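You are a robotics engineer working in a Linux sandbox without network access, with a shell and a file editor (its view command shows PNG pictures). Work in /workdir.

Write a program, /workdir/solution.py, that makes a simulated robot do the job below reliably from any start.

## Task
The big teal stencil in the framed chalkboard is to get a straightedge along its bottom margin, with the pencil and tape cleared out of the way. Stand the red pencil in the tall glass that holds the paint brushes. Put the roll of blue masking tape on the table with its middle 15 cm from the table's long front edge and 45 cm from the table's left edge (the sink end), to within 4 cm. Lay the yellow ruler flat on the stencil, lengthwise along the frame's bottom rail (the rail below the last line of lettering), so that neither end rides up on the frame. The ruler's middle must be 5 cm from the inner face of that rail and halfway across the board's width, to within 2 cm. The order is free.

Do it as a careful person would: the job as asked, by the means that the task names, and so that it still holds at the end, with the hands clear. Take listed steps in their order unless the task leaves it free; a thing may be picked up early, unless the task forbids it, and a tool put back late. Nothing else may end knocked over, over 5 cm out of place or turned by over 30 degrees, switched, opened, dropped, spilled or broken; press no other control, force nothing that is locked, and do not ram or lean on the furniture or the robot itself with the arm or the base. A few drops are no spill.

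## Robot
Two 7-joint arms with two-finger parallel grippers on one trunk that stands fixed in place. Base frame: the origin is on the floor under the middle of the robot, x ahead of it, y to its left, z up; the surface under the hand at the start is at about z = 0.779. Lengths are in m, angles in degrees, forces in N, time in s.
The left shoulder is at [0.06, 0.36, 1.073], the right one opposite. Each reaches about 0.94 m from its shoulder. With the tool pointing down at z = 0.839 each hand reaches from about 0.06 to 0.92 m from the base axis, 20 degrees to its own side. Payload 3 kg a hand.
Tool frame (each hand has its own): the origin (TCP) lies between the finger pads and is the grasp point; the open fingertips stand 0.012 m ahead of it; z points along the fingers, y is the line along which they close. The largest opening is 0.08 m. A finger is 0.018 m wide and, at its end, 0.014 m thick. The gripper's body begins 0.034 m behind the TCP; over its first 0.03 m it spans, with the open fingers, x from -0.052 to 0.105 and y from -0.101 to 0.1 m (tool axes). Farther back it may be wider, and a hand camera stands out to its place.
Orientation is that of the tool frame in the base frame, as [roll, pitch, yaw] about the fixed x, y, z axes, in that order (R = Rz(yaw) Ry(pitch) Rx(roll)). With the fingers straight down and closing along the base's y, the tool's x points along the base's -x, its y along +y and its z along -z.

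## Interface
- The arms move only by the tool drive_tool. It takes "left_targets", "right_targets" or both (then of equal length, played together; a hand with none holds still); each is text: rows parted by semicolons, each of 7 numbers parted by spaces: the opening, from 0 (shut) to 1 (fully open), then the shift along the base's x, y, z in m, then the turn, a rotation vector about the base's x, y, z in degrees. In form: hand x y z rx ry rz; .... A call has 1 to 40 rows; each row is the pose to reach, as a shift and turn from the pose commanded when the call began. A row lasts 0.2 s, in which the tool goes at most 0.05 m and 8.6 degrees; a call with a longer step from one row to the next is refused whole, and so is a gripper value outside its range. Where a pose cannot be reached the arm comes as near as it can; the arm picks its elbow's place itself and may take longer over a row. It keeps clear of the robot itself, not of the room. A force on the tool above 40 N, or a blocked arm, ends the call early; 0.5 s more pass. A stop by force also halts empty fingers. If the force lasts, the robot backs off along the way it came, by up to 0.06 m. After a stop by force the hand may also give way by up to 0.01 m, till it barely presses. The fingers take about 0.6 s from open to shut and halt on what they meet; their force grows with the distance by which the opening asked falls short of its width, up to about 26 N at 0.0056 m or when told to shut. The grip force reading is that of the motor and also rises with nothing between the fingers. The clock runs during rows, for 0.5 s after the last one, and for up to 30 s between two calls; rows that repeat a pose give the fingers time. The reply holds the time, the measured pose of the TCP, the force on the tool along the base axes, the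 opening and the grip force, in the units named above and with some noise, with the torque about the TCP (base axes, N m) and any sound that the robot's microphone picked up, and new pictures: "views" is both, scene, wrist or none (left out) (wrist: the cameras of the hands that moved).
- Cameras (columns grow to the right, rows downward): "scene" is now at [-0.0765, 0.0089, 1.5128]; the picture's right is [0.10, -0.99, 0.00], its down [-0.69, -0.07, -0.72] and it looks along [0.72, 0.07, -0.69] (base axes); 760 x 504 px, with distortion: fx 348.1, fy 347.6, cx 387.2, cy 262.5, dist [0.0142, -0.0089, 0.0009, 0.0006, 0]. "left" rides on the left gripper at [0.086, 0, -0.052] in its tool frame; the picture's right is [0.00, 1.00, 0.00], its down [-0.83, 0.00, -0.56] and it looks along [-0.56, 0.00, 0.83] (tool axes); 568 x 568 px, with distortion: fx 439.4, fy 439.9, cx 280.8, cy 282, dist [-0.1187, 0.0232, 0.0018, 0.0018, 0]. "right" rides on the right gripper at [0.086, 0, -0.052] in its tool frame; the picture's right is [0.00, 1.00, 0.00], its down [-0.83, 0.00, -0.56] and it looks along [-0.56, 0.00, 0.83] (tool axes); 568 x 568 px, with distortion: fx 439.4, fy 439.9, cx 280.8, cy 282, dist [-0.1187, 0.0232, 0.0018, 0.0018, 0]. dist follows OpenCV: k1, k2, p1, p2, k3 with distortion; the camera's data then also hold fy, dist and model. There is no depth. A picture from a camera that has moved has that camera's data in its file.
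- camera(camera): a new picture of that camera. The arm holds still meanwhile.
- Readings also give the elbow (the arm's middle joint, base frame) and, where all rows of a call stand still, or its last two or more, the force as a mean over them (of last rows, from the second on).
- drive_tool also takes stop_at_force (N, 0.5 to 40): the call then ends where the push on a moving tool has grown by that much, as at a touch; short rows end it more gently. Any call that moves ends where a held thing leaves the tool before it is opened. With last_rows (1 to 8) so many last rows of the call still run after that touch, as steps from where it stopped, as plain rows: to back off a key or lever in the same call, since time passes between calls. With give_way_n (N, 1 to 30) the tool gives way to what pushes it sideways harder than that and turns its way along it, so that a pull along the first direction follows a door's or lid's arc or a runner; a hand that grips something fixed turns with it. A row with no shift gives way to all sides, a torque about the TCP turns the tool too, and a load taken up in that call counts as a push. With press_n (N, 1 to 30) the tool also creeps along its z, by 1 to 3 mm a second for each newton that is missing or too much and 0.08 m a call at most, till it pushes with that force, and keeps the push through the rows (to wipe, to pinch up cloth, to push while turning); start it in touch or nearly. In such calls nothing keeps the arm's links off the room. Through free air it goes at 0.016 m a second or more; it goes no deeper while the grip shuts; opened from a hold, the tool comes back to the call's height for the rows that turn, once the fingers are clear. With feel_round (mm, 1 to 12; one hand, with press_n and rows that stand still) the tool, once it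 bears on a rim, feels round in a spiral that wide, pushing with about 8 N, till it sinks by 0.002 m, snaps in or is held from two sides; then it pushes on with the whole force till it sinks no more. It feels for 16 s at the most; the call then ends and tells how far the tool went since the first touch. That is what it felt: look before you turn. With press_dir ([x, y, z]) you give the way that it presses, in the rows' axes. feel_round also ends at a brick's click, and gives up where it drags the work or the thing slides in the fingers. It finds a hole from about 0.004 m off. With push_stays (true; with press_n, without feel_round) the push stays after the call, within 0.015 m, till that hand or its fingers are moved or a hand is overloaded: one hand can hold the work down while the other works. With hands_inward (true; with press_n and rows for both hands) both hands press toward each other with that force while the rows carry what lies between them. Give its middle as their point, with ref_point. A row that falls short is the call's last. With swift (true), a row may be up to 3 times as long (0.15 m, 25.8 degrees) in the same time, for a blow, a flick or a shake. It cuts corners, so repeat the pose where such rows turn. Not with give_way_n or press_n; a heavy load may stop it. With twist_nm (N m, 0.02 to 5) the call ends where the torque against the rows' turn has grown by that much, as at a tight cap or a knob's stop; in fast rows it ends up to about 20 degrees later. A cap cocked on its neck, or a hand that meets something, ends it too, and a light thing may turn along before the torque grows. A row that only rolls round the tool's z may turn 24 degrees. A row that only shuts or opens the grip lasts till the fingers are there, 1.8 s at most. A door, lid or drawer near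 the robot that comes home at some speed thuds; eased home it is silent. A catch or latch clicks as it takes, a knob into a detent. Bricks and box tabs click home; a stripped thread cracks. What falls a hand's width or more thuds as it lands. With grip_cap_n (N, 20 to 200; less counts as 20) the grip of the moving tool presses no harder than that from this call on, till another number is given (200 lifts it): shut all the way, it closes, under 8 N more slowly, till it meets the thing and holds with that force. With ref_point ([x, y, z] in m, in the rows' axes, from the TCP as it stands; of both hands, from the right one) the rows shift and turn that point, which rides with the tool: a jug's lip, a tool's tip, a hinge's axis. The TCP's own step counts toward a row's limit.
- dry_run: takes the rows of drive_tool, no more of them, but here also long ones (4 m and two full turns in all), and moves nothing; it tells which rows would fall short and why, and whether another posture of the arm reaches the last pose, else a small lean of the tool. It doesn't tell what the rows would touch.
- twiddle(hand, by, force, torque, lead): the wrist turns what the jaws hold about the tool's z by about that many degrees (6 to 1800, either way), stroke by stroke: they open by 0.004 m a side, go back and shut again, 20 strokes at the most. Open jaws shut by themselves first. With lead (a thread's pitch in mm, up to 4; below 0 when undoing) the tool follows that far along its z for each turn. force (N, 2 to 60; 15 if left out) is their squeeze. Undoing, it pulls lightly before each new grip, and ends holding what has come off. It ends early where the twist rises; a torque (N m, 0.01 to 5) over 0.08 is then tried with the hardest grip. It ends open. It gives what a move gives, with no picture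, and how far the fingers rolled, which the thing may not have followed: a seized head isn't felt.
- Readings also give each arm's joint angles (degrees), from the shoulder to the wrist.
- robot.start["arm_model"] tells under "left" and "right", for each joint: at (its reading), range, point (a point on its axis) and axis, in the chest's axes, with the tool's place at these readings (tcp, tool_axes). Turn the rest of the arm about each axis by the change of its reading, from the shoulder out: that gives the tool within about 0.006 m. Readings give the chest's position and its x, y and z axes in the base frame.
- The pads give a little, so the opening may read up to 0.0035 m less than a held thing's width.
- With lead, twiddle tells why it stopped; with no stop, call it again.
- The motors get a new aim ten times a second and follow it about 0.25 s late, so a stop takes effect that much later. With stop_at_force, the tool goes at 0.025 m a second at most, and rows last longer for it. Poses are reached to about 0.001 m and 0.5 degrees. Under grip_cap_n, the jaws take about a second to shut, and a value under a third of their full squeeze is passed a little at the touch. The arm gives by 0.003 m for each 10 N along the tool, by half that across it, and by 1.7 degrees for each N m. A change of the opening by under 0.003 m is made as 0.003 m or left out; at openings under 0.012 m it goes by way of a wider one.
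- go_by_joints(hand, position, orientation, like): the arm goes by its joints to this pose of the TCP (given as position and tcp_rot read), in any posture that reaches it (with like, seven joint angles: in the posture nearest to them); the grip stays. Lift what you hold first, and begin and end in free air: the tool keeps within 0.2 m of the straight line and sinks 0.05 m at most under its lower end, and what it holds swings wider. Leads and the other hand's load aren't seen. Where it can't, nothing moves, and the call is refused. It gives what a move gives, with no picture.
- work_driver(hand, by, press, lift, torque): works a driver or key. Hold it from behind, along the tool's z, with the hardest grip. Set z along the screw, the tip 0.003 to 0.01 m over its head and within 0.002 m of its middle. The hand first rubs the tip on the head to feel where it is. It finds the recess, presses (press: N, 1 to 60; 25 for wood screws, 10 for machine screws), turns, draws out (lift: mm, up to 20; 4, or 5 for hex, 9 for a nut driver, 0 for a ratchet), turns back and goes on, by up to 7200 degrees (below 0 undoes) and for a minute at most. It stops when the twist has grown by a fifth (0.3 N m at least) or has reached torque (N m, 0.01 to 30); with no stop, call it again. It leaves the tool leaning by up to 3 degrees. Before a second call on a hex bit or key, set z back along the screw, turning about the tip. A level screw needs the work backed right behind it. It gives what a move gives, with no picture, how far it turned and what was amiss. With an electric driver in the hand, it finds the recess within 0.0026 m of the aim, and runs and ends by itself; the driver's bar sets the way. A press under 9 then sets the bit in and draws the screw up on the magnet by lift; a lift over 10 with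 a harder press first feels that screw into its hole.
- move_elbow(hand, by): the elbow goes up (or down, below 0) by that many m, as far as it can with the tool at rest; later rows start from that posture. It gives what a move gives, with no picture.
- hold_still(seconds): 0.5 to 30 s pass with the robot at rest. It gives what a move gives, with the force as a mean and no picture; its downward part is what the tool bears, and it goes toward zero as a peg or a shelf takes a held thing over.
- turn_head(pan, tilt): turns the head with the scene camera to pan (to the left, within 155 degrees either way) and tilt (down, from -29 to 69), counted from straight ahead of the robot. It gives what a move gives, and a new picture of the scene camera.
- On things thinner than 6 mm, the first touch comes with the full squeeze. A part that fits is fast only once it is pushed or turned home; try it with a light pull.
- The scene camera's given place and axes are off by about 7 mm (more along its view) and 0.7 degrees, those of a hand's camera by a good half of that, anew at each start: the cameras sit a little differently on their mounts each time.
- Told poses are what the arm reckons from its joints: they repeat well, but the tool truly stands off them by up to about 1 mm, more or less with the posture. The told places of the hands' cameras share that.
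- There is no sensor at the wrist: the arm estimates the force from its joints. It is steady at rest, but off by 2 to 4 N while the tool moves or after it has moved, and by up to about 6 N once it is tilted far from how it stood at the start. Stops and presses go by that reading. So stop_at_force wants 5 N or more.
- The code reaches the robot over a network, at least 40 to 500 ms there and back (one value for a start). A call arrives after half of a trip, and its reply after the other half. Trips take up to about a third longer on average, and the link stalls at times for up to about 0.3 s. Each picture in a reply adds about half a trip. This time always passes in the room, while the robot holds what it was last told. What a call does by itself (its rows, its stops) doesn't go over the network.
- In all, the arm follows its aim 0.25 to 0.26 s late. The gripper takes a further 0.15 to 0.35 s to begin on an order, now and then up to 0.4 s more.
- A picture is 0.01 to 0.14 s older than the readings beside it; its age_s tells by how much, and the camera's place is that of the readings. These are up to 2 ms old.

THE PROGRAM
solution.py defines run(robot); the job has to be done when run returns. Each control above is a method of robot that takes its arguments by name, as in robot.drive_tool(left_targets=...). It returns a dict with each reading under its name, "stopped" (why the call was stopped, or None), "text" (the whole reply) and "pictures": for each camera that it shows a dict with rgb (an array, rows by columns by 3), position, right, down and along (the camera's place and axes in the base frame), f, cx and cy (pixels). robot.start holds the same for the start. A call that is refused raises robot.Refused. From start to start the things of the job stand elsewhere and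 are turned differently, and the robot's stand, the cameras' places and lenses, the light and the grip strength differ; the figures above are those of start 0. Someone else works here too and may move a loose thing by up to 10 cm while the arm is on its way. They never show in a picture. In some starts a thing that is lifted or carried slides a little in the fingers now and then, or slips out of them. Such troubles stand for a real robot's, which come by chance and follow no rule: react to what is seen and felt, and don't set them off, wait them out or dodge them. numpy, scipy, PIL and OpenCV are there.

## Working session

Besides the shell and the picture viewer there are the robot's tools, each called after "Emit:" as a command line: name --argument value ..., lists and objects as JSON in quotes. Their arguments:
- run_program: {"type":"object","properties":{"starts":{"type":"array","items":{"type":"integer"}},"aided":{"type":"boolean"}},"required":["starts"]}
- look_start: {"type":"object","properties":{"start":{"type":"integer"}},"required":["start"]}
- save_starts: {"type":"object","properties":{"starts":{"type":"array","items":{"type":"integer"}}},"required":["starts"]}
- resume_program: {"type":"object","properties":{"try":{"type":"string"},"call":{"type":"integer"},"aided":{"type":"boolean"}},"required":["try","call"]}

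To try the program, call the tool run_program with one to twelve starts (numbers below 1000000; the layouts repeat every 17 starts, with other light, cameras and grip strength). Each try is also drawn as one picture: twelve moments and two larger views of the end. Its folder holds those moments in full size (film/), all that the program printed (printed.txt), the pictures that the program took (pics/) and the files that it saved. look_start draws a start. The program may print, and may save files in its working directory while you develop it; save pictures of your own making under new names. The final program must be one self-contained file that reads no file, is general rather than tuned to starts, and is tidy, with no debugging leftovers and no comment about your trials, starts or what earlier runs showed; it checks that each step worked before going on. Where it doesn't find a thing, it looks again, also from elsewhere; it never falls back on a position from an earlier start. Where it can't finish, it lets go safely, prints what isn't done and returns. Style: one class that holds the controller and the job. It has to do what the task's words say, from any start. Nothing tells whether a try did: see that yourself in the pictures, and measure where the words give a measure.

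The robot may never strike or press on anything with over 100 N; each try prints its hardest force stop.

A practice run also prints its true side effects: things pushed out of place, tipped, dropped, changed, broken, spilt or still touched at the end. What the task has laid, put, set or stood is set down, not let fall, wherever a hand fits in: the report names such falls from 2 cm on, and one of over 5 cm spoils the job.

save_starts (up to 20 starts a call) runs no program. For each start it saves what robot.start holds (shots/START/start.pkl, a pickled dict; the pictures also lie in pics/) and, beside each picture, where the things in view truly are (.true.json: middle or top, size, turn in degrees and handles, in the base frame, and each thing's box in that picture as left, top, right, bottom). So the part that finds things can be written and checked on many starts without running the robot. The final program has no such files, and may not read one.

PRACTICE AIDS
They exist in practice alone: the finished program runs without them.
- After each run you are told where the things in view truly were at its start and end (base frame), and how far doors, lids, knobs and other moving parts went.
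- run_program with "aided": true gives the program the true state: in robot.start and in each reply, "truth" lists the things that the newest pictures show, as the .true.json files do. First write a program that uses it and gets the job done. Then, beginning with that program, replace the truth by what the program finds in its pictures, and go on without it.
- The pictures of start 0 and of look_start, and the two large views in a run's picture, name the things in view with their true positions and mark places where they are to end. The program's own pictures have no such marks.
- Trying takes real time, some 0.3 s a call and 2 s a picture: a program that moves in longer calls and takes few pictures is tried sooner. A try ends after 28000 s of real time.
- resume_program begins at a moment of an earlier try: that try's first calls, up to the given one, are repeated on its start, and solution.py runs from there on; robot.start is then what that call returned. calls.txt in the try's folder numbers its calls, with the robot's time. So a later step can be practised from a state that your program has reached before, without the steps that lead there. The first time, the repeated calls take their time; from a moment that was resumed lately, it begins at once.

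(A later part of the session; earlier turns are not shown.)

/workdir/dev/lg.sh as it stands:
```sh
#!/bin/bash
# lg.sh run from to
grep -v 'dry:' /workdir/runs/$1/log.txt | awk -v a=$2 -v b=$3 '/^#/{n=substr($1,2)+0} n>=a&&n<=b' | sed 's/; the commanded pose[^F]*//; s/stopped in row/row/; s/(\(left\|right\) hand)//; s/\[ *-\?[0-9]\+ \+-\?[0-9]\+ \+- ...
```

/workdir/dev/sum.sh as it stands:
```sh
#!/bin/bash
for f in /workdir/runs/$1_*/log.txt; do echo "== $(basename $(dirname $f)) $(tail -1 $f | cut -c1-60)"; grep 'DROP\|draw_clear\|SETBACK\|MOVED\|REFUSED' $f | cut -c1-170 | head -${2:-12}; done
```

```bash
cd /workdir; sed -n 420,886p dev/job.py
```

```text
        match = self.strokes(rgb, cv2.getStructuringElement(cv2.MORPH_ELLIPSE, (7, 7))) / 0.2 * shown
        sides = np.array([self.ring_score(match, self.RIM_BANDS, side) for side in range(0, 360, 45)])
        score = sides.min(0) * np.clip(cv2.blur(np.float32(self.is_wood(rgb)), (65, 65)) / 0.6, 0.3, 1)
        near = np.linalg.norm(points - points[self.peak(score)], axis=2) < 0.004
        return score.max() / 0.19, np.r_[points[self.peak(sides.mean(0) * near)], 0]

    def see_brushes(self, picture, spot, reach):
        """The best match for thin upright strokes that stand on the table, in a picture from the side."""
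        points = self.grid(np.r_[spot[:2], 0], reach + 0.02, reach + 0.02, 0.002)
        layers = [self.strokes(self.sample(picture, points, self.TABLE_Z + height)[0], np.ones((1, 9)))
                  for height in np.arange(0.03, 0.2, 0.02)]
        score = np.min([cv2.blur(np.minimum(layer, 0.2), (25, 5)) for layer in layers], axis=0)
        score *= cv2.blur(np.float32(self.is_wood(self.sample(picture, points, self.TABLE_Z)[0])), (45, 45))
        score = np.pad(score[10:-10, 10:-10], 10)
        return score.max() / 0.03, np.r_[points[self.peak(score)], 0]

    def see_bar(self, picture, thing, spot, reach, angles):
        """The best match for the yellow of the ruler or the red of the pencil. Parts out of view count as neutral."""
        ruler = thing == "ruler"
        length, width = self.SIZE[thing][0] if ruler else self.PAINT_END - self.FERRULE_END, self.SIZE[thing][1]
        close = reach < 0.06
        cell = width / (20 if close and ruler else 8 if close else 4)
        span, breadth = round(length / cell) | 1, round(width / cell)
        found = []
        for angle in angles:
            points = self.grid(np.r_[spot[:2], angle], reach + length / 2, reach + 2 * width, cell)
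            rgb, shown = self.sample(picture, points, self.face(thing, spot))
            tint = self.tint(rgb, "yellow" if ruler else "red")
            flank = cv2.blur(tint, (2, 1), anchor=(0, 0))
            beside = np.maximum(np.roll(flank, breadth // 2 + 3, 1), np.roll(flank, -breadth // 2 - 2, 1))
            ridge = cv2.blur(tint, (breadth | 1, 1)) - beside
            shown = cv2.erode(np.uint8(shown), np.ones((1, breadth + 3))) > 0
            vote = (np.clip(ridge / (0.14 if ruler else 0.2), 0, 1) + np.clip(ridge, 0, 1) - 0.4) * shown
            score = cv2.blur(np.float32(vote), (1, span), borderType=cv2.BORDER_CONSTANT)
            score -= 0.05 * np.linalg.norm(points - spot[:2], axis=2)
            found.append((score.max(), np.r_[points[self.peak(score)], angle]))
        return max(found, key=lambda pair: pair[0])

    def see_pencil_ends(self, picture, paint):
        """The pencil's middle, headed from the eraser to the tip, from the order of colours along it."""
        found = []
        for turn in (0, 180):
            place = self.offset(paint, 0, 0, turn)
            rgb, shown = self.sample(picture, self.grid(place, 0.12, 0.002, 0.001), self.face("pencil", paint))
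            red, shown = self.tint(rgb, "red").mean(1), shown.all(1)
            for shift in np.arange(-0.025, 0.025, 0.001):
                run = np.linspace(-0.12, 0.12, len(red)) - shift + self.PENCIL_LENGTH / 2
                bounds = [run < end for end in (0, self.ERASER_END, self.FERRULE_END, self.PAINT_END)]
                expected = np.select(bounds, [0, 0.6, 0, 1], 0) * np.percentile(red * shown, 88)
                found.append((np.sum((red - expected) ** 2 * shown), self.offset(place, shift, 0)))
        return min(found, key=lambda pair: pair[0])[1]

    def see(self, picture, thing, spot, reach):
        """How surely a thing shows near a spot (1 is sure enough), and its place."""
        if thing in ("tape", "glass"):
            return (self.see_tape if thing == "tape" else self.see_rim)(picture, spot, reach)
        spot = self.see_bar(picture, thing, spot, reach, np.arange(-180, 0, 4))[1]
        score, place = self.see_bar(picture, thing, spot, 0.03, spot[2] + np.arange(-4, 4.5, 0.5))
        return score / 0.45, self.see_pencil_ends(picture, place) if thing == "pencil" else place

    def see_close(self, picture, thing, place):
        """The same for a thing right under the fingers. Only a part of it shows, and what lies beyond them may glare."""
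        if thing == "tape":
            sure, seen = self.see_tape(picture, place, 0.03)
            return sure / 0.7, seen
        picture["clear"][round(picture["cy"] + 0.26 * picture["fy"]):] = 0
        score, seen = self.see_bar(picture, thing, place, 0.03, [place[2]])
        return score / 0.1, np.r_[(self.see_pencil_ends(picture, seen) if thing == "pencil" else seen)[:2], place[2]]

    def see_free_side(self, picture, glass):
        """The side of the glass that is farthest from the brushes, in a picture from above."""
        angles = np.arange(0, 360, 3)
        points = glass[:2] + np.arange(0.017, 0.0285, 0.001)[:, None, None] * self.heading(angles)
        colour = np.log(self.sample(picture, points, self.RIM_Z)[0] + 15)
        odd = np.linalg.norm(colour - ndimage.median_filter(colour, (1, 21, 1), mode="wrap"), axis=2)
        return angles[ndimage.gaussian_filter1d(np.minimum(odd, 0.4).mean(0) ** 2, 15, mode="wrap").argmin()]

    def see_eraser(self, picture, glass):
        """Whether the pencil's pink eraser stands over the glass, in a picture from above."""
        points = self.grid(glass, 0.048, 0.048, 0.001)
        rgb = self.sample(picture, points, self.RIM_Z)[0]
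        radius = np.linalg.norm(points - glass[:2], axis=2)
        r, g, b = np.moveaxis(rgb / np.percentile(rgb[radius > 0.034], 60, axis=0), -1, 0)
        pink = cv2.erode((np.minimum(r, b) - g) * (g > 0.5), cv2.getStructuringElement(cv2.MORPH_ELLIPSE, (5, 5)))
        return pink[radius < 0.043].max() > 0.075

    # ---------------------------------------------------------------- finding

    def calibrate(self, hand, stencil):
        """Find how a hand's camera sits on its mount: from every side, the lettering must fall on the same spots."""
        self.mount.pop(hand, None)
        views = [self.look(hand, self.offset(stencil, -0.1, across * self.SIDE[hand]), self.STENCIL_Z, yaw)
                 for across, yaw in ((0.14, 20), (-0.03, 0), (0.05, -70))]
        features = []
        for picture in filter(None, views):
            marks, looks = cv2.SIFT_create().detectAndCompute(picture["rgb"][..., 1].copy(), picture["clear"])
            lens = np.array([[picture["f"], 0, picture["cx"]], [0, picture["fy"], picture["cy"]], [0, 0, 1]])
            rays = cv2.undistortPoints(cv2.KeyPoint_convert(marks), lens, np.array(picture["dist"], float))[:, 0]
            features.append((picture, np.c_[rays, np.ones(len(rays))], looks))

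        def land(picture, rays, mount):
            picture = self.remount(picture, mount)
            origin, rays = picture["position"], rays @ picture["axes"]
            return origin[:2] + rays[:, :2] * (self.STENCIL_Z - origin[2]) / rays[:, 2:]

        pairs = []
        for (one, rays_one, looks_one), (two, rays_two, looks_two) in itertools.combinations(features, 2):
            matches = cv2.BFMatcher(crossCheck=True).match(looks_one, looks_two)
            rays_one, rays_two = rays_one[[m.queryIdx for m in matches]], rays_two[[m.trainIdx for m in matches]]
            a, b = land(one, rays_one, np.zeros(6)), land(two, rays_two, np.zeros(6))
            good = (np.linalg.norm(a - b, axis=1) < 0.03) & (np.abs(self.relative(stencil, a)) < [0.12, 0.2]).all(1)
            pairs.append((one, rays_one[good], two, rays_two[good]))
        if sum(len(pair[1]) for pair in pairs) < 40:
            raise RuntimeError(f"the {hand} camera shows too little of the lettering")

        def gaps(mount):
            return np.concatenate([land(one, a, mount) - land(two, b, mount) for one, a, two, b in pairs]) / 0.001

        mount = np.zeros(6)
        for spread in (10, 5, 3, 2, 1, 0.7, 0.7):
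            trust = 1 / (1 + np.sum(gaps(mount) ** 2, axis=1, keepdims=True) / spread ** 2)
            mount = least_squares(lambda m: np.r_[(gaps(m) * trust).ravel(), m / 0.003], mount, x_scale=0.005).x
        if np.mean(np.linalg.norm(gaps(mount), axis=1) < 1.5) < 0.4:
            raise RuntimeError(f"the {hand} camera's views of the lettering do not agree")
        self.mount[hand] = mount

    def find_frame(self):
        stencil = next((seen for seen in map(self.see_stencil, self.overviews()) if seen is not None), None)
        if stencil is None:
            raise RuntimeError("the stencil was not found")
        for hand in ("right", "left"):
            self.calibrate(hand, stencil)
        for along, across in ((-0.08, 0), (-0.12, 0.03), (-0.04, -0.03)):
            picture = self.look("left", self.offset(stencil, along, across), self.STENCIL_Z, 0, self.CLEAR_Z + 0.07)
            seen = picture and self.see_frame(picture, stencil)
            if seen:
                self.frame, self.half_width = seen
                self.place.update(tape=stencil, pencil=stencil)
                return
        raise RuntimeError("the frame's rails were not found")

    def find_corner(self):
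        for spot in np.array([(x, y) for x in (0.35, 0.25, 0.5) for y in (0.62, 0.45, 0.78)]):
            picture = self.look("left", spot, self.TABLE_Z, 0, self.CLEAR_Z + 0.07)
            self.corner = picture and self.see_corner(picture, spot)
            if self.corner is not None:
                return
        raise RuntimeError("the table's front left corner was not found")

    def leads(self, thing):
        """Spots to look for a thing at: where it was last, what the head makes out, then all over the table."""
        last = self.place.get(thing)
        if last is not None:
            yield last
        spots = [self.offset(self.corner, x, -y) for x in (0.08, 0.28, 0.48, 0.68) for y in np.arange(0.15, 1.5, 0.22)]
        picture = next(self.overviews())
        guesses = [self.see_brushes(picture, spot, 0.11) if thing == "glass" else self.see(picture, thing, spot, 0.11)
                   for spot in spots]
        guesses.sort(key=lambda pair: -pair[0])
        yield from (place for sure, place in guesses[:5] if sure > 0.6)
        yield from sorted(spots, key=lambda spot: self.apart(spot, guesses[0][1] if last is None else last))

    def locate(self, thing):
        """Find a thing with a hand's camera right above it. Gives its place and that picture."""
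        searched = []
        for spot in self.leads(thing):
            if any(self.apart(spot, other) < 0.08 for other in searched):
                continue
            searched.append(spot)
            for _ in range(5):
                picture = self.look(self.hands_for(thing, spot)[0], spot, self.face(thing, spot))
                sure, place = self.see(picture, thing, spot, 0.25) if picture else (0, None)
                if sure < 1 or thing == "pencil" and self.apart(place, self.place["glass"]) < 0.03:
                    break
                if self.apart(place, spot) < 0.015:
                    self.place[thing] = place
                    return place, picture
                spot = place
        raise LookupError(f"the {thing} was not found")

    # ---------------------------------------------------------------- taking and setting down

    def grips(self, thing, place):
        """The ways to take a thing, the best first. One that leans is taken where it is lowest, a ring where it is upright."""
        leans = self.leans(thing, place)
        if thing == "tape":
            grips = [np.r_[side * self.TAPE_WALL_RADIUS * self.heading(yaw + 90), yaw]
                     for yaw in sorted(range(-150, 181, 30), key=abs) for side in (-1, 1)]
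            level = self.rail_gap(place[:2]) + 0.005
            return sorted(grips, key=lambda grip: leans and abs(self.rail_gap(self.offset(place, *grip)[:2]) - level) // 0.015)
        shifts = (0, -0.03, 0.03, -0.06, 0.06) + ((-0.09, 0.09, -0.12, 0.12) if thing == "ruler" else ())
        grips = [np.array([shift, 0, yaw]) for shift in shifts for yaw in (0, 180)]
        return sorted(grips, key=lambda grip: leans and -self.rail_gap(self.offset(place, *grip)[:2]))

    def glass_gap(self, thing, place, grip):
        """The room between the glass and a hand that points down, and between the glass and the thing it holds."""
        glass = self.place["glass"][:2]
        hand = self.box_gap(self.relative(self.offset(place, *grip), glass), (-0.115, -0.105), (0.07, 0.105))
        return hand - self.BRUSH_RADIUS, self.gap(thing, place, glass) - self.BRUSH_RADIUS

    def has_room(self, thing, place, grip):
        """Whether the open fingers fit between the rails and the tape there."""
        fingers = self.grid(self.offset(place, *grip), 0.01, self.OPENING[thing] / 2 + self.FINGER_DEPTH, 0.001)
        clear_of_tape = thing == "tape" or self.gap("tape", self.place["tape"], fingers).min() > 0
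        return clear_of_tape and self.rail_gap(fingers).min() > 0.001

    def choose_hand(self, thing, grips, *places):
        """The first hand and grip that keep clear of the glass at all the places and reach them; None if none do."""
        grips = [grip for grip in grips if all(self.glass_gap(thing, place, grip)[0] > 0.005 for place in places)]
        for hand, grip in itertools.product(self.hands_for(thing, places[0]), grips):
            self.use(hand)
            way = [self.pose_at(hand, self.offset(place, *grip), self.TABLE_Z + self.FINGERTIP) for place in places]
            if self.can_reach(hand, self.at_height(way[0], self.CLEAR_Z), *way):
                return hand, grip
        return None

    def approach(self, hand, spot, opening, height):
        """Come down from above to hover over a spot. Gives the pose at which the fingertips would touch there."""
        pose = self.pose_at(hand, spot, self.surface(spot) + self.FINGERTIP)
        self.opening[hand] = opening
        for z in (self.CLEAR_Z, pose[2] + height):
            self.move(hand, self.at_height(pose, z))
        return pose

    def take(self, hand, thing, place, grip, lift_to=CARRY_Z):
        """Take a thing, if a close look shows it still where it was, and lift it."""
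        leans = self.leans(thing, place)
        pose = self.approach(hand, self.offset(place, *grip), self.OPENING[thing], 0.09 if leans else 0.05)
        if not leans:
            sure, seen = self.see_close(self.shoot(hand), thing, place)
            if sure < 1 or self.apart(seen, place) > 0.008:
                raise RuntimeError(f"the {thing} has moved")
            pose[:2] += seen[:2] - place[:2]

        floor = pose[2]
        touch = self.lower(hand, self.at_height(pose, floor + 0.006), floor + (0.004 if thing == "tape" else -0.006))
        if touch is not None:
            if touch > floor + 0.012 and not leans:
                raise RuntimeError(f"something is in the way of the fingers at the {thing}")
            self.ease_off(hand, 0.0008)
        self.laid.discard(thing)
        self.set_fingers(hand, 0)
        self.held, self.taken_from = (hand, thing), self.pose[hand]
        try:
            self.check_hold()
        except RuntimeError:
            self.ease_off(hand, 0.002)
            self.set_fingers(hand, self.OPENING[thing])
            raise
        self.move_up(hand, self.pose[hand][2] + lift_to - floor, step=0.025)

    def carry(self, hand, thing, place, goal, grip):
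        """Carry a thing squarely across the bottom rail and clear of the corners, round the glass or else over it."""
        least = min(0.02, *self.glass_gap(thing, place, grip), *self.glass_gap(thing, goal, grip)) - 0.002
        inner = max(place, goal, key=lambda end: self.inset(end[:2]))
        lane = np.clip(inner[1], *(self.frame[1] + np.array([-1, 1]) * (self.half_width - 0.11)))
        z = self.pose[hand][2]
        routes = [[place, np.r_[place[0], y, goal[2]], np.r_[goal[0], y, goal[2]], goal]
                  for y in lane + np.array([0, 0.06, -0.06, 0.12, -0.12, 0.2, -0.2])]
        if (self.inset(place[:2]) > 0) == (self.inset(goal[:2]) > 0):
            routes.insert(0, [place, goal])
        for corners in routes:
            between = np.concatenate([np.linspace(a, b, 30) for a, b in zip(corners, corners[1:])])
            way = [self.pose_at(hand, self.offset(corner, *grip), z) for corner in corners[1:]]
            if all(min(self.glass_gap(thing, at, grip)) > least for at in between) and self.can_reach(hand, *way):
                return self.move(hand, *way)
        self.rise(hand)
        self.move(hand, self.at_height(way[-1], self.CLEAR_Z))
        self.move_up(hand, z)

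    def set_down(self):
        """Lower the held thing till it rests, let it go and rise."""
        hand, thing = self.held
        pose = self.pose[hand]
        floor = self.surface(pose) + self.FINGERTIP
        self.lower(hand, self.at_height(pose, floor + 0.008), floor - 0.006)
        self.ease_off(hand, 0.002)
        self.held = None
        self.set_fingers(hand, self.OPENING[thing])
        self.move_up(hand, self.CARRY_Z, step=0.025)

    def draw_clear(self, thing, place):
        """With the shut fingertips on a thing, draw it away from the rail that keeps the fingers from getting round it."""
        away = max(self.frame[2] + np.arange(0, 360, 90), key=lambda way: self.rail_gap(place[:2] + 0.07 * self.heading(way)))
        gap = self.rail_gap(place[:2] + 0.03 * self.heading(away)) - 0.03
        start, end = (place + np.r_[max(0, clear - gap) * self.heading(away), 0] for clear in (0.012, 0.075))
        choice = self.choose_hand(thing, [np.array([0, 0, away - place[2] + turn]) for turn in (0, 180)], start, end)
        if not choice or gap > 0.06:
            raise RuntimeError(f"there is no way to take hold of the {thing}")
        hand, grip = choice
        pose = self.approach(hand, self.offset(start, *grip), 0, 0.07)
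        self.laid.discard(thing)
        touch = self.lower(hand, self.at_height(pose, pose[2] + 0.009), pose[2] + 0.002)
        if touch is not None:
            self.move(hand, np.r_[end[:2], touch, pose[3:]], step=0.006, press=True)
        self.move_up(hand, self.CARRY_Z + 0.02, step=0.025)

    def transfer(self, thing, place, goal):
        """Bring a thing to a goal. It counts as laid only if it lay flat when taken and stayed in the fingers."""
        grips = [grip for grip in self.grips(thing, place) if all(self.has_room(thing, end, grip) for end in (place, goal))]
        choice = self.choose_hand(thing, grips, place, goal)
        if not choice:
            return self.draw_clear(thing, place)
        hand, grip = choice
        near = np.linalg.norm(self.outline(thing, place) - self.outline(thing, goal), axis=-1).max() < 0.06
        flat = not self.leans(thing, place)
        self.take(hand, thing, place, grip, self.surface(place) + 0.03 if near and flat else self.CARRY_Z)
        self.carry(hand, thing, place, goal, grip)
        self.place[thing] = goal
        self.set_down()
        if flat:
            self.laid.add(thing)

    def clear_hands(self):
        """Put what is still held back where it was taken, and lift both hands clear."""
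        for _ in range(3):
            try:
                if self.held:
                    hand, thing = self.held
                    self.rise(hand)
                    self.move(hand, *(self.at_height(self.taken_from, z) for z in (self.CLEAR_Z, self.CARRY_Z)))
                    self.place[thing] = np.r_[self.taken_from[:2], 0]
                    self.set_down()
                for hand in self.SIDE:
                    self.rise(hand)
                return
            except self.setbacks:
                continue

    # ---------------------------------------------------------------- the pencil and the glass

    def glass_way(self, hand, glass, free, yaw):
        """The poses to look into the glass from, to hang the pencil over its free side, and to stand it on its floor."""
        spot = self.offset(np.r_[glass[:2] + 0.013 * self.heading(free), yaw], 0.009, 0)
        view = self.view_pose(hand, np.r_[glass[:2], yaw], self.RIM_Z, self.CLEAR_Z + 0.04, 30)
        over = np.r_[spot[:2], self.OVER_BRUSHES_Z, view[3], 90]
        return view, over, self.at_height(over, self.FLOOR_Z + self.PENCIL_LENGTH / 2 - self.FERRULE_GRIP[0])

    def choose_side(self, hand, glass, free):
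        """The side from which a level hand reaches the glass, as near to the free side as can be."""
        for turn in sorted(range(-80, 81, 8), key=abs):
            view, over, standing = self.glass_way(hand, glass, free, free + turn)
            upright = np.r_[view[:4], 0]
            if self.can_reach(hand, upright, view, over, standing):
                return free + turn
        raise RuntimeError("the hand cannot reach the free side of the glass")

    def insert_pencil(self, hand, glass, free):
        """With the pencil held by its ferrule: check the glass again, turn the hand level and stand the pencil in."""
        self.rise(hand)
        for _ in range(3):
            yaw = self.choose_side(hand, glass, free)
            view = self.glass_way(hand, glass, free, yaw)[0]
            self.move(hand, np.r_[view[:4], 0], view)
            picture = self.shoot(hand)
            sure, seen = self.see(picture, "glass", glass, 0.15)
            if sure < 1:
                raise RuntimeError("the glass is not where it was")
            moved, glass = self.apart(seen, glass), seen
            self.place["glass"] = glass
            if moved < 0.008:
                break
        else:
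            raise RuntimeError("the glass keeps moving")

        view, over, standing = self.glass_way(hand, glass, free, yaw)
        self.move(hand, over, self.at_height(over, self.CLEAR_Z))
        try:
            touch = self.lower(hand, self.at_height(standing, standing[2] + 0.012), self.RIM_Z + 0.011)
            if touch is None or touch > standing[2] + 0.018:
                raise RuntimeError("the pencil did not come down on the floor of the glass")
            self.held = None
            self.set_fingers(hand, 0.016)
        finally:
            self.move_up(hand, self.CLEAR_Z, step=0.02)
            self.move(hand, over, np.r_[view[:4], 0])

    # ---------------------------------------------------------------- the job

    def do_tape(self):
        """Tell whether the tape has been laid at its goal; if not, bring it there, or aside while the ruler is in the way."""
        place, _ = self.locate("tape")
        goal = np.r_[self.offset(self.corner, self.TAPE_FROM_FRONT, -self.TAPE_FROM_LEFT)[:2], 0]
        if self.apart(place, goal) < self.TAPE_WITHIN and "tape" in self.laid:
            return True
        while self.gap("ruler", self.place["ruler"], goal[:2]) < self.TAPE_RADIUS + 0.01:
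            goal = goal + [0, 0.02, 0]
        if self.apart(place, goal) < self.TAPE_WITHIN and "tape" in self.laid:
            raise LookupError("the ruler lies where the tape is to go")
        self.transfer("tape", place, goal)
        return False

    def do_pencil(self):
        """Tell whether the pencil stands in the glass; if not, stand it there, or first lay it where it can be taken."""
        glass, picture = self.locate("glass")
        if self.see_eraser(picture, glass):
            self.place["pencil"] = glass
            return True
        free = self.see_free_side(picture, glass)
        place, _ = self.locate("pencil")
        handy = self.has_room("pencil", place, self.FERRULE_GRIP) and not self.leans("pencil", place)
        choice = handy and self.choose_hand("pencil", [self.FERRULE_GRIP], place)
        if choice and choice[0] == self.hands_for("glass", glass)[0]:
            self.take(choice[0], "pencil", place, self.FERRULE_GRIP)
            self.insert_pencil(choice[0], glass, free)
        else:
            self.transfer("pencil", place, self.offset(self.frame, 0.09, -0.05, -90))
        return False

    def do_ruler(self):
        """Tell whether the ruler has been laid along the rail as asked; if not, lay it there."""
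        place, _ = self.locate("ruler")
        goal = self.offset(self.frame, self.RULER_FROM_RAIL, 0, -90)
        skew = self.wrap(place[2] - goal[2], 180)
        if self.apart(place, goal) < self.RULER_WITHIN and abs(skew) < self.RULER_SKEW and "ruler" in self.laid:
            return True
        for other in ("tape", "pencil"):
            if self.inset(self.place[other][:2]) > 0 and self.gap(other, self.place[other], self.outline("ruler", goal)).min() < 0.005:
                raise LookupError(f"the {other} lies where the ruler is to go")
        place[2] = goal[2] + skew
        self.transfer("ruler", place, self.offset(goal, 0, self.FINGER_ROOM))
        return False

    def survey(self):
        if self.frame is None:
            self.find_frame()
        if self.corner is None:
            self.find_corner()
        for thing in ("ruler", "glass"):
            self.locate(thing)
        return True

    def repeat(self, step):
        """Repeat a step till it finds itself done. Gives why it is not done (or None) and the number of repeats."""
        why = None
        for repeats in range(12):
            try:
                if step():
                    return None, repeats
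                why = "it did not end where it should"
            except LookupError as missing:
                return str(missing), repeats
            except self.setbacks as setback:
                why = str(setback)
                self.clear_hands()
        return why, repeats

    def run(self):
        steps = {"the tape is not in its place": self.do_tape,
                 "the pencil does not stand in the glass": self.do_pencil,
                 "the ruler does not lie along the rail": self.do_ruler}
        undone = dict.fromkeys(steps, self.repeat(self.survey)[0])
        if not any(undone.values()):
            for _ in range(3):
                results = {name: self.repeat(step) for name, step in steps.items()}
                undone = {name: why for name, (why, _) in results.items()}
                if not any(repeats for _, repeats in results.values()):
                    break
        self.clear_hands()
        self.repeat(lambda: [self.park(hand) for hand in self.SIDE])
        for name, why in undone.items():
            if why:
                print(f"Not done: {name}, as {why}.")


def run(robot):
    Job(robot).run()
```

```bash
cd /workdir; dev/sum.sh 011 14
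```

```text
== 011_start0 END 245.2 real 365 pictures 21
DROP tape at -0.030 -> inward -0.063 across 0.121 z 0.815 -92.0 27 # 75
SETBACK do_tape RuntimeError('the tape is not in the fingers') t 80.1
   MOVED masking tape [0.592, 0.069, 0.815] -> [0.586, 0.067, 0.814] -87.0 24 t 98.2
SETBACK do_pencil RuntimeError('the right hand fell short of its aim') t 149.3
SETBACK do_pencil RuntimeError('the right hand fell short of its aim') t 150.6
SETBACK do_pencil RuntimeError('the right hand fell short of its aim') t 152.4
SETBACK do_pencil RuntimeError('the right hand fell short of its aim') t 153.5
SETBACK do_pencil RuntimeError('the right hand fell short of its aim') t 154.5
SETBACK do_pencil RuntimeError('the right hand fell short of its aim') t 155.6
SETBACK do_pencil RuntimeError('the right hand fell short of its aim') t 156.8
SETBACK do_pencil RuntimeError('the right hand fell short of its aim') t 157.9
SETBACK do_pencil RuntimeError('the right hand fell short of its aim') t 159.0
SETBACK do_pencil RuntimeError('the right hand fell short of its aim') t 160.1
SETBACK do_pencil RuntimeError('the right hand fell short of its aim') t 161.2
== 011_start10 END 342.3 real 575 pictures 33
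DROP tape at -0.051 -> inward -0.081 across 0.122 z 0.794 -91.0 1 # 78
SETBACK do_tape RuntimeError('the tape is not in the fingers') t 98.5
DROP ruler at 0.003 -> inward 0.043 across 0.003 z 0.79 -95.0 180 # 184
SETBACK do_ruler RuntimeError('the ruler is not in the fingers') t 264.5
SETBACK do_ruler RuntimeError('the left hand fell short of its aim') t 268.9
SETBACK do_ruler RuntimeError('the left hand fell short of its aim') t 272.7
SETBACK do_ruler RuntimeError('the left hand fell short of its aim') t 276.6
SETBACK do_ruler RuntimeError('the left hand fell short of its aim') t 280.5
== 011_start12 END 687.1 real 1274 pictures 66
DROP tape at 0.005 -> inward 0.054 across 0.127 z 0.819 -95.0 19 # 71
SETBACK do_tape RuntimeError('the tape is not in the fingers') t 85.2
   MOVED masking tape [0.66, 0.076, 0.819] -> [0.668, 0.075, 0.816] -104.0 16 t 100.2
   MOVED ruler [0.299, -0.146, 0.78] -> [0.351, -0.12, 0.78] -85.0 0 t 207.4
SETBACK do_ruler RuntimeError('the ruler has moved') t 207.4
   MOVED ruler [0.352, -0.119, 0.78] -> [0.363, -0.114, 0.78] -85.0 0 t 209.5
DROP ruler at 0.020 -> inward 0.020 across -0.001 z 0.79 -91.0 0 # 181
SETBACK do_ruler RuntimeError('the ruler is not in the fingers') t 233.9
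>> draw_clear ruler
>> draw_clear ruler
>> draw_clear ruler
>> draw_clear ruler
>> draw_clear ruler
>> draw_clear ruler
== 011_start14 END 752.9 real 1493 pictures 71
   MOVED ruler [0.482, 0.06, 0.78] -> [0.476, 0.059, 0.78] -84.0 0 t 80.1
DROP tape at -0.026 -> inward -0.063 across 0.124 z 0.815 -95.0 26 # 71
SETBACK do_tape RuntimeError('the tape is not in the fingers') t 80.1
   MOVED masking tape [0.542, 0.074, 0.815] -> [0.534, 0.073, 0.813] -88.0 24 t 98.9
   MOVED ruler [0.476, 0.059, 0.78] -> [0.453, 0.055, 0.78] -81.0 0 t 98.9
DROP ruler at 0.007 -> inward 0.033 across 0.001 z 0.79 -91.0 0 # 173
SETBACK do_ruler RuntimeError('the ruler is not in the fingers') t 225.9
>> draw_clear ruler
>> draw_clear ruler
>> draw_clear ruler
>> draw_clear ruler
>> draw_clear ruler
>> draw_clear ruler
>> draw_clear ruler
== 011_start2 END 800.7 real 1390 pictures 66
DROP tape at 0.038 -> inward 0.046 across 0.119 z 0.82 -88.0 21 # 67
SETBACK do_tape RuntimeError('the tape is not in the fingers') t 100.1
   MOVED masking tape [0.603, 0.068, 0.82] -> [0.608, 0.067, 0.819] -94.0 20 t 119.3
   MOVED masking tape [0.374, 0.284, 0.791] -> [0.419, 0.256, 0.791] -63.0 0 t 146.6
SETBACK do_tape RuntimeError('the tape has moved') t 146.6
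DROP ruler at 0.002 -> inward 0.032 across 0.000 z 0.79 -91.0 180 # 183
SETBACK do_ruler RuntimeError('the ruler is not in the fingers') t 285.6
>> draw_clear ruler
>> draw_clear ruler
>> draw_clear ruler
>> draw_clear ruler
>> draw_clear ruler
>> draw_clear ruler
>> draw_clear ruler
== 011_start4 END 1697.9 real 2246 pictures 164
DROP tape at 0.016 -> inward -0.061 across 0.116 z 0.815 -89.0 27 # 74
SETBACK do_tape RuntimeError('the tape is not in the fingers') t 109.7
   MOVED masking tape [0.543, 0.018, 0.815] -> [0.536, 0.014, 0.813] -83.0 25 t 131.1
>> draw_clear pencil
>> draw_clear pencil
>> draw_clear pencil
>> draw_clear pencil
>> draw_clear pencil
>> draw_clear pencil
>> draw_clear pencil
>> draw_clear pencil
>> draw_clear pencil
>> draw_clear pencil
>> draw_clear pencil
== 011_start6 END 291.8 real 564 pictures 37
DROP tape at 0.010 -> inward 0.045 across 0.122 z 0.82 -94.0 21 # 71
SETBACK do_tape RuntimeError('the tape is not in the fingers') t 80.0
   MOVED masking tape [0.65, 0.072, 0.82] -> [0.659, 0.072, 0.819] -104.0 20 t 97.0
   MOVED ruler [0.425, 0.0, 0.78] -> [0.362, 0.0, 0.78] -86.0 0 t 209.4
SETBACK do_ruler RuntimeError('the ruler has moved') t 209.4
DROP ruler at 0.021 -> inward 0.062 across 0.001 z 0.79 -89.0 0 # 184
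SETBACK do_ruler RuntimeError('the ruler is not in the fingers') t 237.6
== 011_start8 END 327.1 real 526 pictures 38
DROP tape at 0.009 -> inward 0.047 across 0.123 z 0.82 -85.0 20 # 67
SETBACK do_tape RuntimeError('the tape is not in the fingers') t 86.3
   MOVED masking tape [0.605, 0.069, 0.82] -> [0.611, 0.067, 0.819] -91.0 19 t 102.7
   MOVED masking tape [0.374, 0.303, 0.791] -> [0.421, 0.28, 0.791] -97.0 0 t 124.6
SETBACK do_tape RuntimeError('the tape has moved') t 124.6
DROP ruler at -0.040 -> inward -0.042 across 0.003 z 0.781 -90.0 0 # 175
SETBACK do_ruler RuntimeError('the ruler is not in the fingers') t 242.3
   MOVED ruler [0.516, -0.052, 0.781] -> [0.47, -0.052, 0.78] -90.0 0 t 263.6
>> draw_clear ruler
```

```bash
cd /workdir; dev/lg.sh 011_start0 100 128; echo; dev/lg.sh 011_start10 184 215; ls runs/011_start10; cat runs/011_start10/printed.txt
```

```text
#101 116.2 l [0.5107 0.3005 1.0986]  F [2.2, -1.6, 2.1] w 0.0797  
>> see tape reach 0.25 sure 3.33 [0.4504 0.2971 0.    ] err [ 1.4 -0.9] ang -79.0
>> choose_hand ('left', array([-0.   , -0.047,  0.   ]))
#104 117.8 l [0.4507 0.2503 1.099 ]  F [2.3, -1.4, 0.4] w 0.0499  
#105 119.8 l [0.4507 0.2496 0.8413]  F [2.1, -1.1, 0.7] w 0.0499  
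>> see_close tape reach 0 sure 2.20 [0.4514 0.2971 0.    ] err [ 2.4 -0.9] ang -79.0
#107 122.9 l [0.4519 0.2498 0.797 ]  F [1.6, 0.5, 0.6] w 0.0499  
#108 123.9 l [0.4505 0.2497 0.7949]  F [1.0, 0.8, 0.3] w 0.0499  
>> lower None
#109 125.2 l [0.4506 0.2496 0.7949]  F [1.4, 0.5, 0.3] w 0.0169  
#110 126.0 l [0.4504 0.2503 0.8132]  F [1.5, -1.7, 1.2] w 0.0169  rel [0.0015 0.0457 0.0031] -79.0 0
#112 126.9 l [0.4553 0.2531 0.8126]  F [1.3, -1.7, 0.9] w 0.0169  rel [0.0014 0.0459 0.0035] -79.0 0
#113 128.3 l [0.4559 0.2532 0.7993]  F [1.2, -2.3, 1.0] w 0.0169  rel [0.001  0.0458 0.0032] -79.0 0
#114 130.2 l [0.4561 0.2533 0.7947] row 7 : TOUCHF [1.5, -2.5, 1.9] w 0.0169  rel [0.0022 0.0457 0.0027] -79.0 0
>> lower 0.7947
#115 131.0 l [0.4555 0.2533 0.7967]  F [1.9, -1.7, -1.3] w 0.0169  rel [0.0016 0.0457 0.0026] -79.0 0
#116 132.4 l [0.4555 0.2534 0.7966]  F [2.3, -0.9, -0.6] w 0.0499  
#117 133.7 l [0.4549 0.2529 0.8695]  F [0.9, 0.1, 0.8] w 0.0499  
>> do_tape False
#118 135.5 l [0.4556 0.2526 1.0987]  F [0.2, -1.0, -1.2] w 0.0499  
#120 137.1 l [0.511  0.3012 1.0979]  F [2.3, -2.1, 0.7] w 0.0799  
>> see tape reach 0.25 sure 3.33 [0.4544 0.2971 0.    ] err [ 0.4 -1.9] ang -78.0
>> do_tape True
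#122 140.2 l [0.4012 0.5782 1.1903]  F [1.1, -0.5, -1.7] w 0.0799  
#124 141.9 r [ 0.4691 -0.4667  1.0985]  F [0.0, -0.2, 0.5] w 0.0799  
>> see glass reach 0.25 sure 2.91 [ 0.4115 -0.4675  0.    ] err [-1.5 -0.5] ang -14.0
>> see_eraser False
>> see_free_side 231

#184 264.5 l [ 0.709  -0.1027  0.91  ]  F [0.0, 0.3, -0.2] w 0.0  rel [ 0.0034 -0.011   0.12  ] -95.0 180
SETBACK do_ruler RuntimeError('the ruler is not in the fingers') t 264.5
#185 265.9 l [ 0.7078 -0.1017  0.9959]  F [0.6, -1.5, 0.5] w 0.0  
#186 266.9 l [ 0.7056 -0.1004  1.0063]  F [-0.4, 0.7, 2.6] w 0.0  
#187 267.9 l [ 0.705  -0.0996  1.0167]  F [1.5, 1.1, 1.4] w 0.0  
#188 268.9 l [ 0.7032 -0.098   1.0255]  F [1.3, 0.8, 0.8] w 0.0  
SETBACK do_ruler RuntimeError('the left hand fell short of its aim') t 268.9
#189 269.8 l [ 0.702  -0.0981  1.0299]  F [1.4, 0.5, 0.5] w 0.0  
#190 270.8 l [ 0.7015 -0.0969  1.0341]  F [1.1, -0.3, 0.9] w 0.0  
#191 271.7 l [ 0.7008 -0.0966  1.0389]  F [0.9, 0.7, 0.4] w 0.0  
#192 272.7 l [ 0.6992 -0.0957  1.0488]  F [0.0, 0.3, -0.4] w 0.0  
SETBACK do_ruler RuntimeError('the left hand fell short of its aim') t 272.7
#193 273.7 l [ 0.6976 -0.0939  1.0564]  F [0.4, -0.4, -0.3] w 0.0  
#194 274.7 l [ 0.6977 -0.0938  1.0592]  F [-0.4, -0.6, 0.8] w 0.0  
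#195 275.6 l [ 0.6966 -0.0929  1.0631]  F [-1.1, -0.1, 0.8] w 0.0  
#196 276.6 l [ 0.6951 -0.0919  1.0678]  F [0.6, -0.9, 0.9] w 0.0  
SETBACK do_ruler RuntimeError('the left hand fell short of its aim') t 276.6
#197 277.6 l [ 0.6942 -0.0912  1.0728]  F [0.1, 0.0, 1.8] w 0.0  
#198 278.6 l [ 0.6931 -0.0912  1.0758]  F [-1.3, 0.3, 1.6] w 0.0  
#199 279.5 l [ 0.6924 -0.09    1.0801]  F [0.2, 0.0, 1.2] w 0.0  
#200 280.5 l [ 0.692  -0.0893  1.0807]  F [1.4, -0.2, 1.4] w 0.0  
SETBACK do_ruler RuntimeError('the left hand fell short of its aim') t 280.5
#201 281.4 l [ 0.6911 -0.0894  1.0856]  F [1.3, -1.3, 1.0] w 0.0  
#202 282.4 l [ 0.6893 -0.0878  1.0916]  F [0.6, -0.1, 0.3] w 0.0  
#203 283.8 l [ 0.6879 -0.0873  1.0954]  F [1.3, -0.4, 0.4] w 0.08  
#207 287.9 l [ 0.6278 -0.1023  1.0992]  F [2.1, 0.5, 1.2] w 0.08  
>> see ruler reach 0.25 sure 1.76 [  0.6972  -0.1015 -94.5   ] err [-0.8 -2.5] ang -95.0
>> choose_hand ('left', array([-0.12,  0.  ,  0.  ]))
#210 292.1 l [0.7062 0.0186 1.0987]  F [-1.0, 2.2, 1.5] w 0.0449  
#211 294.4 l [0.7075 0.0174 0.8508]  F [0.2, -0.5, 1.0] w 0.0449  
>> see_close ruler reach 0 sure 2.18 [  0.6972  -0.1015 -94.5   ] err [-0.8 -2.5] ang -95.0
#213 297.8 l [0.7064 0.0179 0.8073]  F [1.0, -0.2, 0.4] w 0.0449  
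#214 300.3 l [0.7066 0.0182 0.8014] row 9 : TOUCHF [1.1, 0.0, 0.9] w 0.0449  
>> lower 0.8014
#215 301.2 l [0.7065 0.0183 0.8025]  F [0.9, -0.3, 0.2] w 0.0449  
calls.txt
end.pkl
film
film.png
log.txt
pics
printed.txt
solution.py
```

```bash
cd /workdir; dev/lg.sh 011_start14 173 235; 
```

```text
#173 225.9 l [ 0.6602 -0.0503  0.9106]  F [1.4, -1.1, -1.0] w 0.0  rel [ 0.0011 -0.0208  0.1207] -91.0 0
SETBACK do_ruler RuntimeError('the ruler is not in the fingers') t 225.9
#174 227.5 l [ 0.6601 -0.0506  1.0991]  F [1.0, -0.5, -1.6] w 0.0  
#177 231.2 l [ 0.6474 -0.0499  1.0989]  F [1.4, -0.4, -1.9] w 0.0801  
>> see ruler reach 0.25 sure 1.81 [  0.6398  -0.0478 -91.    ] err [0.8 1.2] ang -91.0
#181 232.6 l [ 0.6265 -0.0479  1.0991]  F [0.6, -1.5, -2.2] w 0.0801  
>> see ruler reach 0.25 sure 1.82 [  0.6398  -0.0478 -91.    ] err [0.8 1.2] ang -91.0
>> choose_hand None
>> choose_hand ('left', array([ 0. ,  0. , 90.7]))
#184 234.0 l [ 0.6391 -0.048   1.0983]  F [0.8, -1.0, -1.5] w 0.0  
#185 235.8 l [ 0.6406 -0.0473  0.8717]  F [0.6, -0.3, 0.0] w 0.0  
#186 239.6 l [ 0.6399 -0.0484  0.8098]  F [1.6, -0.8, 0.1] w 0.0  
#187 241.4 l [ 0.6397 -0.0475  0.8046]  F [0.2, -1.1, 3.3] w 0.0  
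>> lower None
#188 242.8 l [ 0.6392 -0.0469  0.8867]  F [0.2, -0.8, -1.1] w 0.0  
>> draw_clear ruler
>> do_ruler False
#189 244.6 l [ 0.6394 -0.0472  1.0995]  F [0.3, 0.0, -2.0] w 0.0  
#192 245.8 l [ 0.6257 -0.0486  1.0997]  F [0.9, -2.3, -1.3] w 0.0795  
>> see ruler reach 0.25 sure 1.82 [  0.6398  -0.0478 -91.    ] err [0.8 0.2] ang -91.0
>> choose_hand None
>> choose_hand ('left', array([ 0. ,  0. , 90.7]))
#195 247.7 l [ 0.6402 -0.0477  1.0987]  F [1.2, -1.0, -1.4] w 0.0  
#196 249.5 l [ 0.6398 -0.0473  0.8706]  F [0.8, -0.2, -0.3] w 0.0  
#197 253.3 l [ 0.6402 -0.0477  0.8101]  F [0.6, 0.1, 0.2] w 0.0  
#198 255.2 l [ 0.6399 -0.0481  0.8045]  F [0.2, -0.5, 1.4] w 0.0  
>> lower None
#199 256.6 l [ 0.6394 -0.0477  0.8872]  F [1.7, -0.8, -1.7] w 0.0  
>> draw_clear ruler
>> do_ruler False
#200 258.4 l [ 0.6393 -0.0472  1.099 ]  F [1.0, -0.8, -1.9] w 0.0  
#203 260.1 l [ 0.6265 -0.0487  1.0993]  F [0.8, -2.2, -1.2] w 0.0795  
>> see ruler reach 0.25 sure 1.82 [  0.6398  -0.0478 -91.    ] err [0.8 1.2] ang -91.0
>> choose_hand None
>> choose_hand ('left', array([ 0. ,  0. , 90.7]))
#206 262.0 l [ 0.64   -0.0476  1.0992]  F [0.3, -0.8, -0.7] w 0.0  
#207 263.9 l [ 0.6396 -0.0478  0.8704]  F [1.0, -0.1, -1.3] w 0.0  
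#208 267.8 l [ 0.6401 -0.0473  0.8102]  F [0.7, -0.7, -1.1] w 0.0  
#209 269.8 l [ 0.6403 -0.0486  0.8048]  F [-0.3, -0.2, 2.2] w 0.0  
>> lower None
#210 271.2 l [ 0.6394 -0.048   0.8871]  F [1.6, -1.1, -2.5] w 0.0  
>> draw_clear ruler
>> do_ruler False
#211 273.0 l [ 0.64   -0.0482  1.0999]  F [0.3, -1.5, -0.7] w 0.0  
#214 274.4 l [ 0.6258 -0.0481  1.0989]  F [0.7, -1.5, -1.4] w 0.0795  
>> see ruler reach 0.25 sure 1.82 [  0.6398  -0.0478 -91.    ] err [0.8 1.2] ang -91.0
>> choose_hand None
>> choose_hand ('left', array([ 0. ,  0. , 90.7]))
#217 276.2 l [ 0.6404 -0.0478  1.099 ]  F [1.2, -1.2, -0.7] w 0.0  
#218 278.1 l [ 0.6398 -0.0477  0.8713]  F [0.2, -0.7, -0.4] w 0.0  
#219 281.9 l [ 0.6399 -0.0481  0.8092]  F [0.8, -0.9, -0.2] w 0.0  
#220 283.7 l [ 0.6397 -0.0479  0.8046]  F [0.5, -0.8, 3.2] w 0.0  
>> lower None
#221 285.1 l [ 0.6394 -0.0476  0.8867]  F [-0.1, -0.3, -1.0] w 0.0  
>> draw_clear ruler
>> do_ruler False
#222 286.9 l [ 0.6393 -0.0471  1.1   ]  F [0.7, 0.2, -1.1] w 0.0  
#225 288.1 l [ 0.6262 -0.0478  1.0986]  F [0.7, -1.2, -1.6] w 0.0798  
>> see ruler reach 0.25 sure 1.81 [  0.6398  -0.0478 -91.    ] err [0.8 1.2] ang -91.0
>> choose_hand None
>> choose_hand ('left', array([ 0. ,  0. , 90.7]))
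#228 290.0 l [ 0.64   -0.0479  1.0991]  F [0.7, -0.5, -0.5] w 0.0  
#229 291.8 l [ 0.6407 -0.0485  0.8708]  F [1.1, -0.6, -0.8] w 0.0  
#230 295.6 l [ 0.6393 -0.0475  0.8102]  F [0.0, -0.7, -0.5] w 0.0  
#231 297.6 l [ 0.6399 -0.0478  0.8048]  F [-0.5, -0.2, 2.3] w 0.0  
>> lower None
#232 299.0 l [ 0.6392 -0.0472  0.8869]  F [0.5, -0.3, -1.4] w 0.0  
>> draw_clear ruler
>> do_ruler False
#233 300.9 l [ 0.6398 -0.0472  1.0996]  F [0.6, -0.8, -1.2] w 0.0  
```

```bash
cd /workdir; grep -n '^#1[789][0-9] \|^#20[0-9] ' runs/011_start10/log.txt | cut -c1-200 | sed -n 5,40p; echo; awk '/^#128/,/^#140/' runs/011_start0/log.txt | cut -c1-200 | head -40; tail -5 runs/011_start0/log.txt | cut -c1-200
```

```text
188:#175 picture 27 left
190:#176 252.4 l [ 0.5253 -0.0645  0.7966]  F [0.6, 0.1, 0.0] w 0.0447 [ 24  39  19 108 -20  36 -30] 
191:#177 254.6 l [ 0.5253 -0.0652  0.7911] stopped in row 7 (left hand): TOUCH; the commanded pose now lies on the row's li F [-1.1, 0.4, 1.2] w 0.0447 [ 24  40  18 108 -20  36 -30] 
193:#178 255.5 l [ 0.5254 -0.0653  0.7924]  F [-0.8, 0.9, 0.8] w 0.0447 [ 24  40  18 108 -20  36 -30] 
194:#179 257.6 l [ 0.5254 -0.0652  0.7923]  F [-1.1, 0.9, 1.4] w 0.033 [ 24  40  18 108 -20  36 -30] 
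195:#180 259.1 l [ 0.5253 -0.0649  0.8702]  F [-0.4, -0.1, 1.2] w 0.033 [ 22  31  22 109 -16  43 -32] rel [0.0039 0.     0.0122] -85.0 0
197:#184 264.5 l [ 0.709  -0.1027  0.91  ]  F [0.0, 0.3, -0.2] w 0.0 [ 27  63  18  45 -17  74 -50] rel [ 0.0034 -0.011   0.12  ] -95.0 180
199:#185 265.9 l [ 0.7078 -0.1017  0.9959]  F [0.6, -1.5, 0.5] w 0.0 [ 30  65  18  28 -16  88 -52] 
200:#186 266.9 l [ 0.7056 -0.1004  1.0063]  F [-0.4, 0.7, 2.6] w 0.0 [ 31  64  16  29 -14  89 -52] 
201:#187 267.9 l [ 0.705  -0.0996  1.0167]  F [1.5, 1.1, 1.4] w 0.0 [ 31  64  16  27 -14  90 -52] 
202:#188 268.9 l [ 0.7032 -0.098   1.0255]  F [1.3, 0.8, 0.8] w 0.0 [ 31  63  15  27 -14  91 -52] 
204:#189 269.8 l [ 0.702  -0.0981  1.0299]  F [1.4, 0.5, 0.5] w 0.0 [ 31  62  15  28 -13  91 -52] 
205:#190 270.8 l [ 0.7015 -0.0969  1.0341]  F [1.1, -0.3, 0.9] w 0.0 [ 31  62  15  28 -13  91 -52] 
206:#191 271.7 l [ 0.7008 -0.0966  1.0389]  F [0.9, 0.7, 0.4] w 0.0 [ 31  62  14  27 -13  92 -52] 
207:#192 272.7 l [ 0.6992 -0.0957  1.0488]  F [0.0, 0.3, -0.4] w 0.0 [ 31  61  14  27 -12  92 -52] 
209:#193 273.7 l [ 0.6976 -0.0939  1.0564]  F [0.4, -0.4, -0.3] w 0.0 [ 31  60  15  28 -12  93 -52] 
210:#194 274.7 l [ 0.6977 -0.0938  1.0592]  F [-0.4, -0.6, 0.8] w 0.0 [ 31  60  15  28 -12  93 -52] 
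211:#195 275.6 l [ 0.6966 -0.0929  1.0631]  F [-1.1, -0.1, 0.8] w 0.0 [ 32  60  14  27 -12  94 -52] 
212:#196 276.6 l [ 0.6951 -0.0919  1.0678]  F [0.6, -0.9, 0.9] w 0.0 [ 31  60  14  27 -12  94 -52] 
214:#197 277.6 l [ 0.6942 -0.0912  1.0728]  F [0.1, 0.0, 1.8] w 0.0 [ 32  58  11  29  -9  93 -53] 
215:#198 278.6 l [ 0.6931 -0.0912  1.0758]  F [-1.3, 0.3, 1.6] w 0.0 [ 32  58  11  28  -9  94 -53] 
216:#199 279.5 l [ 0.6924 -0.09    1.0801]  F [0.2, 0.0, 1.2] w 0.0 [ 32  58  11  27  -9  95 -53] 
217:#200 280.5 l [ 0.692  -0.0893  1.0807]  F [1.4, -0.2, 1.4] w 0.0 [ 32  56  10  31  -8  93 -53] 
219:#201 281.4 l [ 0.6911 -0.0894  1.0856]  F [1.3, -1.3, 1.0] w 0.0 [ 33  58  10  27  -8  95 -53] 
220:#202 282.4 l [ 0.6893 -0.0878  1.0916]  F [0.6, -0.1, 0.3] w 0.0 [ 33  57  10  27  -8  96 -53] 
221:#203 283.8 l [ 0.6879 -0.0873  1.0954]  F [1.3, -0.4, 0.4] w 0.08 [ 33  57   9  26  -8  96 -53] 
224:#207 287.9 l [ 0.6278 -0.1023  1.0992]  F [2.1, 0.5, 1.2] w 0.08 [42 36 -4 63  2 81 38] 
225:#208 picture 28 left

#377 242.9 r [ 0.697  -0.2559  1.172 ]  F [0.6, 0.2, -0.8] w 0.0799 [  5  63  95   5 -88 136  12] 
#378 243.7 r [ 0.6961 -0.2577  1.1729]  F [0.5, -0.2, 0.2] w 0.0799 [  4  63  95   7 -88 136  13] 
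#379 244.5 r [ 0.6962 -0.2592  1.173 ]  F [0.1, 0.0, -0.3] w 0.0799 [  4  63  95   6 -88 136  13] 
#380 245.2 r [ 0.6954 -0.2609  1.1745]  F [-0.7, -0.5, -1.2] w 0.0799 [  4  63  95   6 -88 137  12] 
END 245.2 real 365 pictures 21
```

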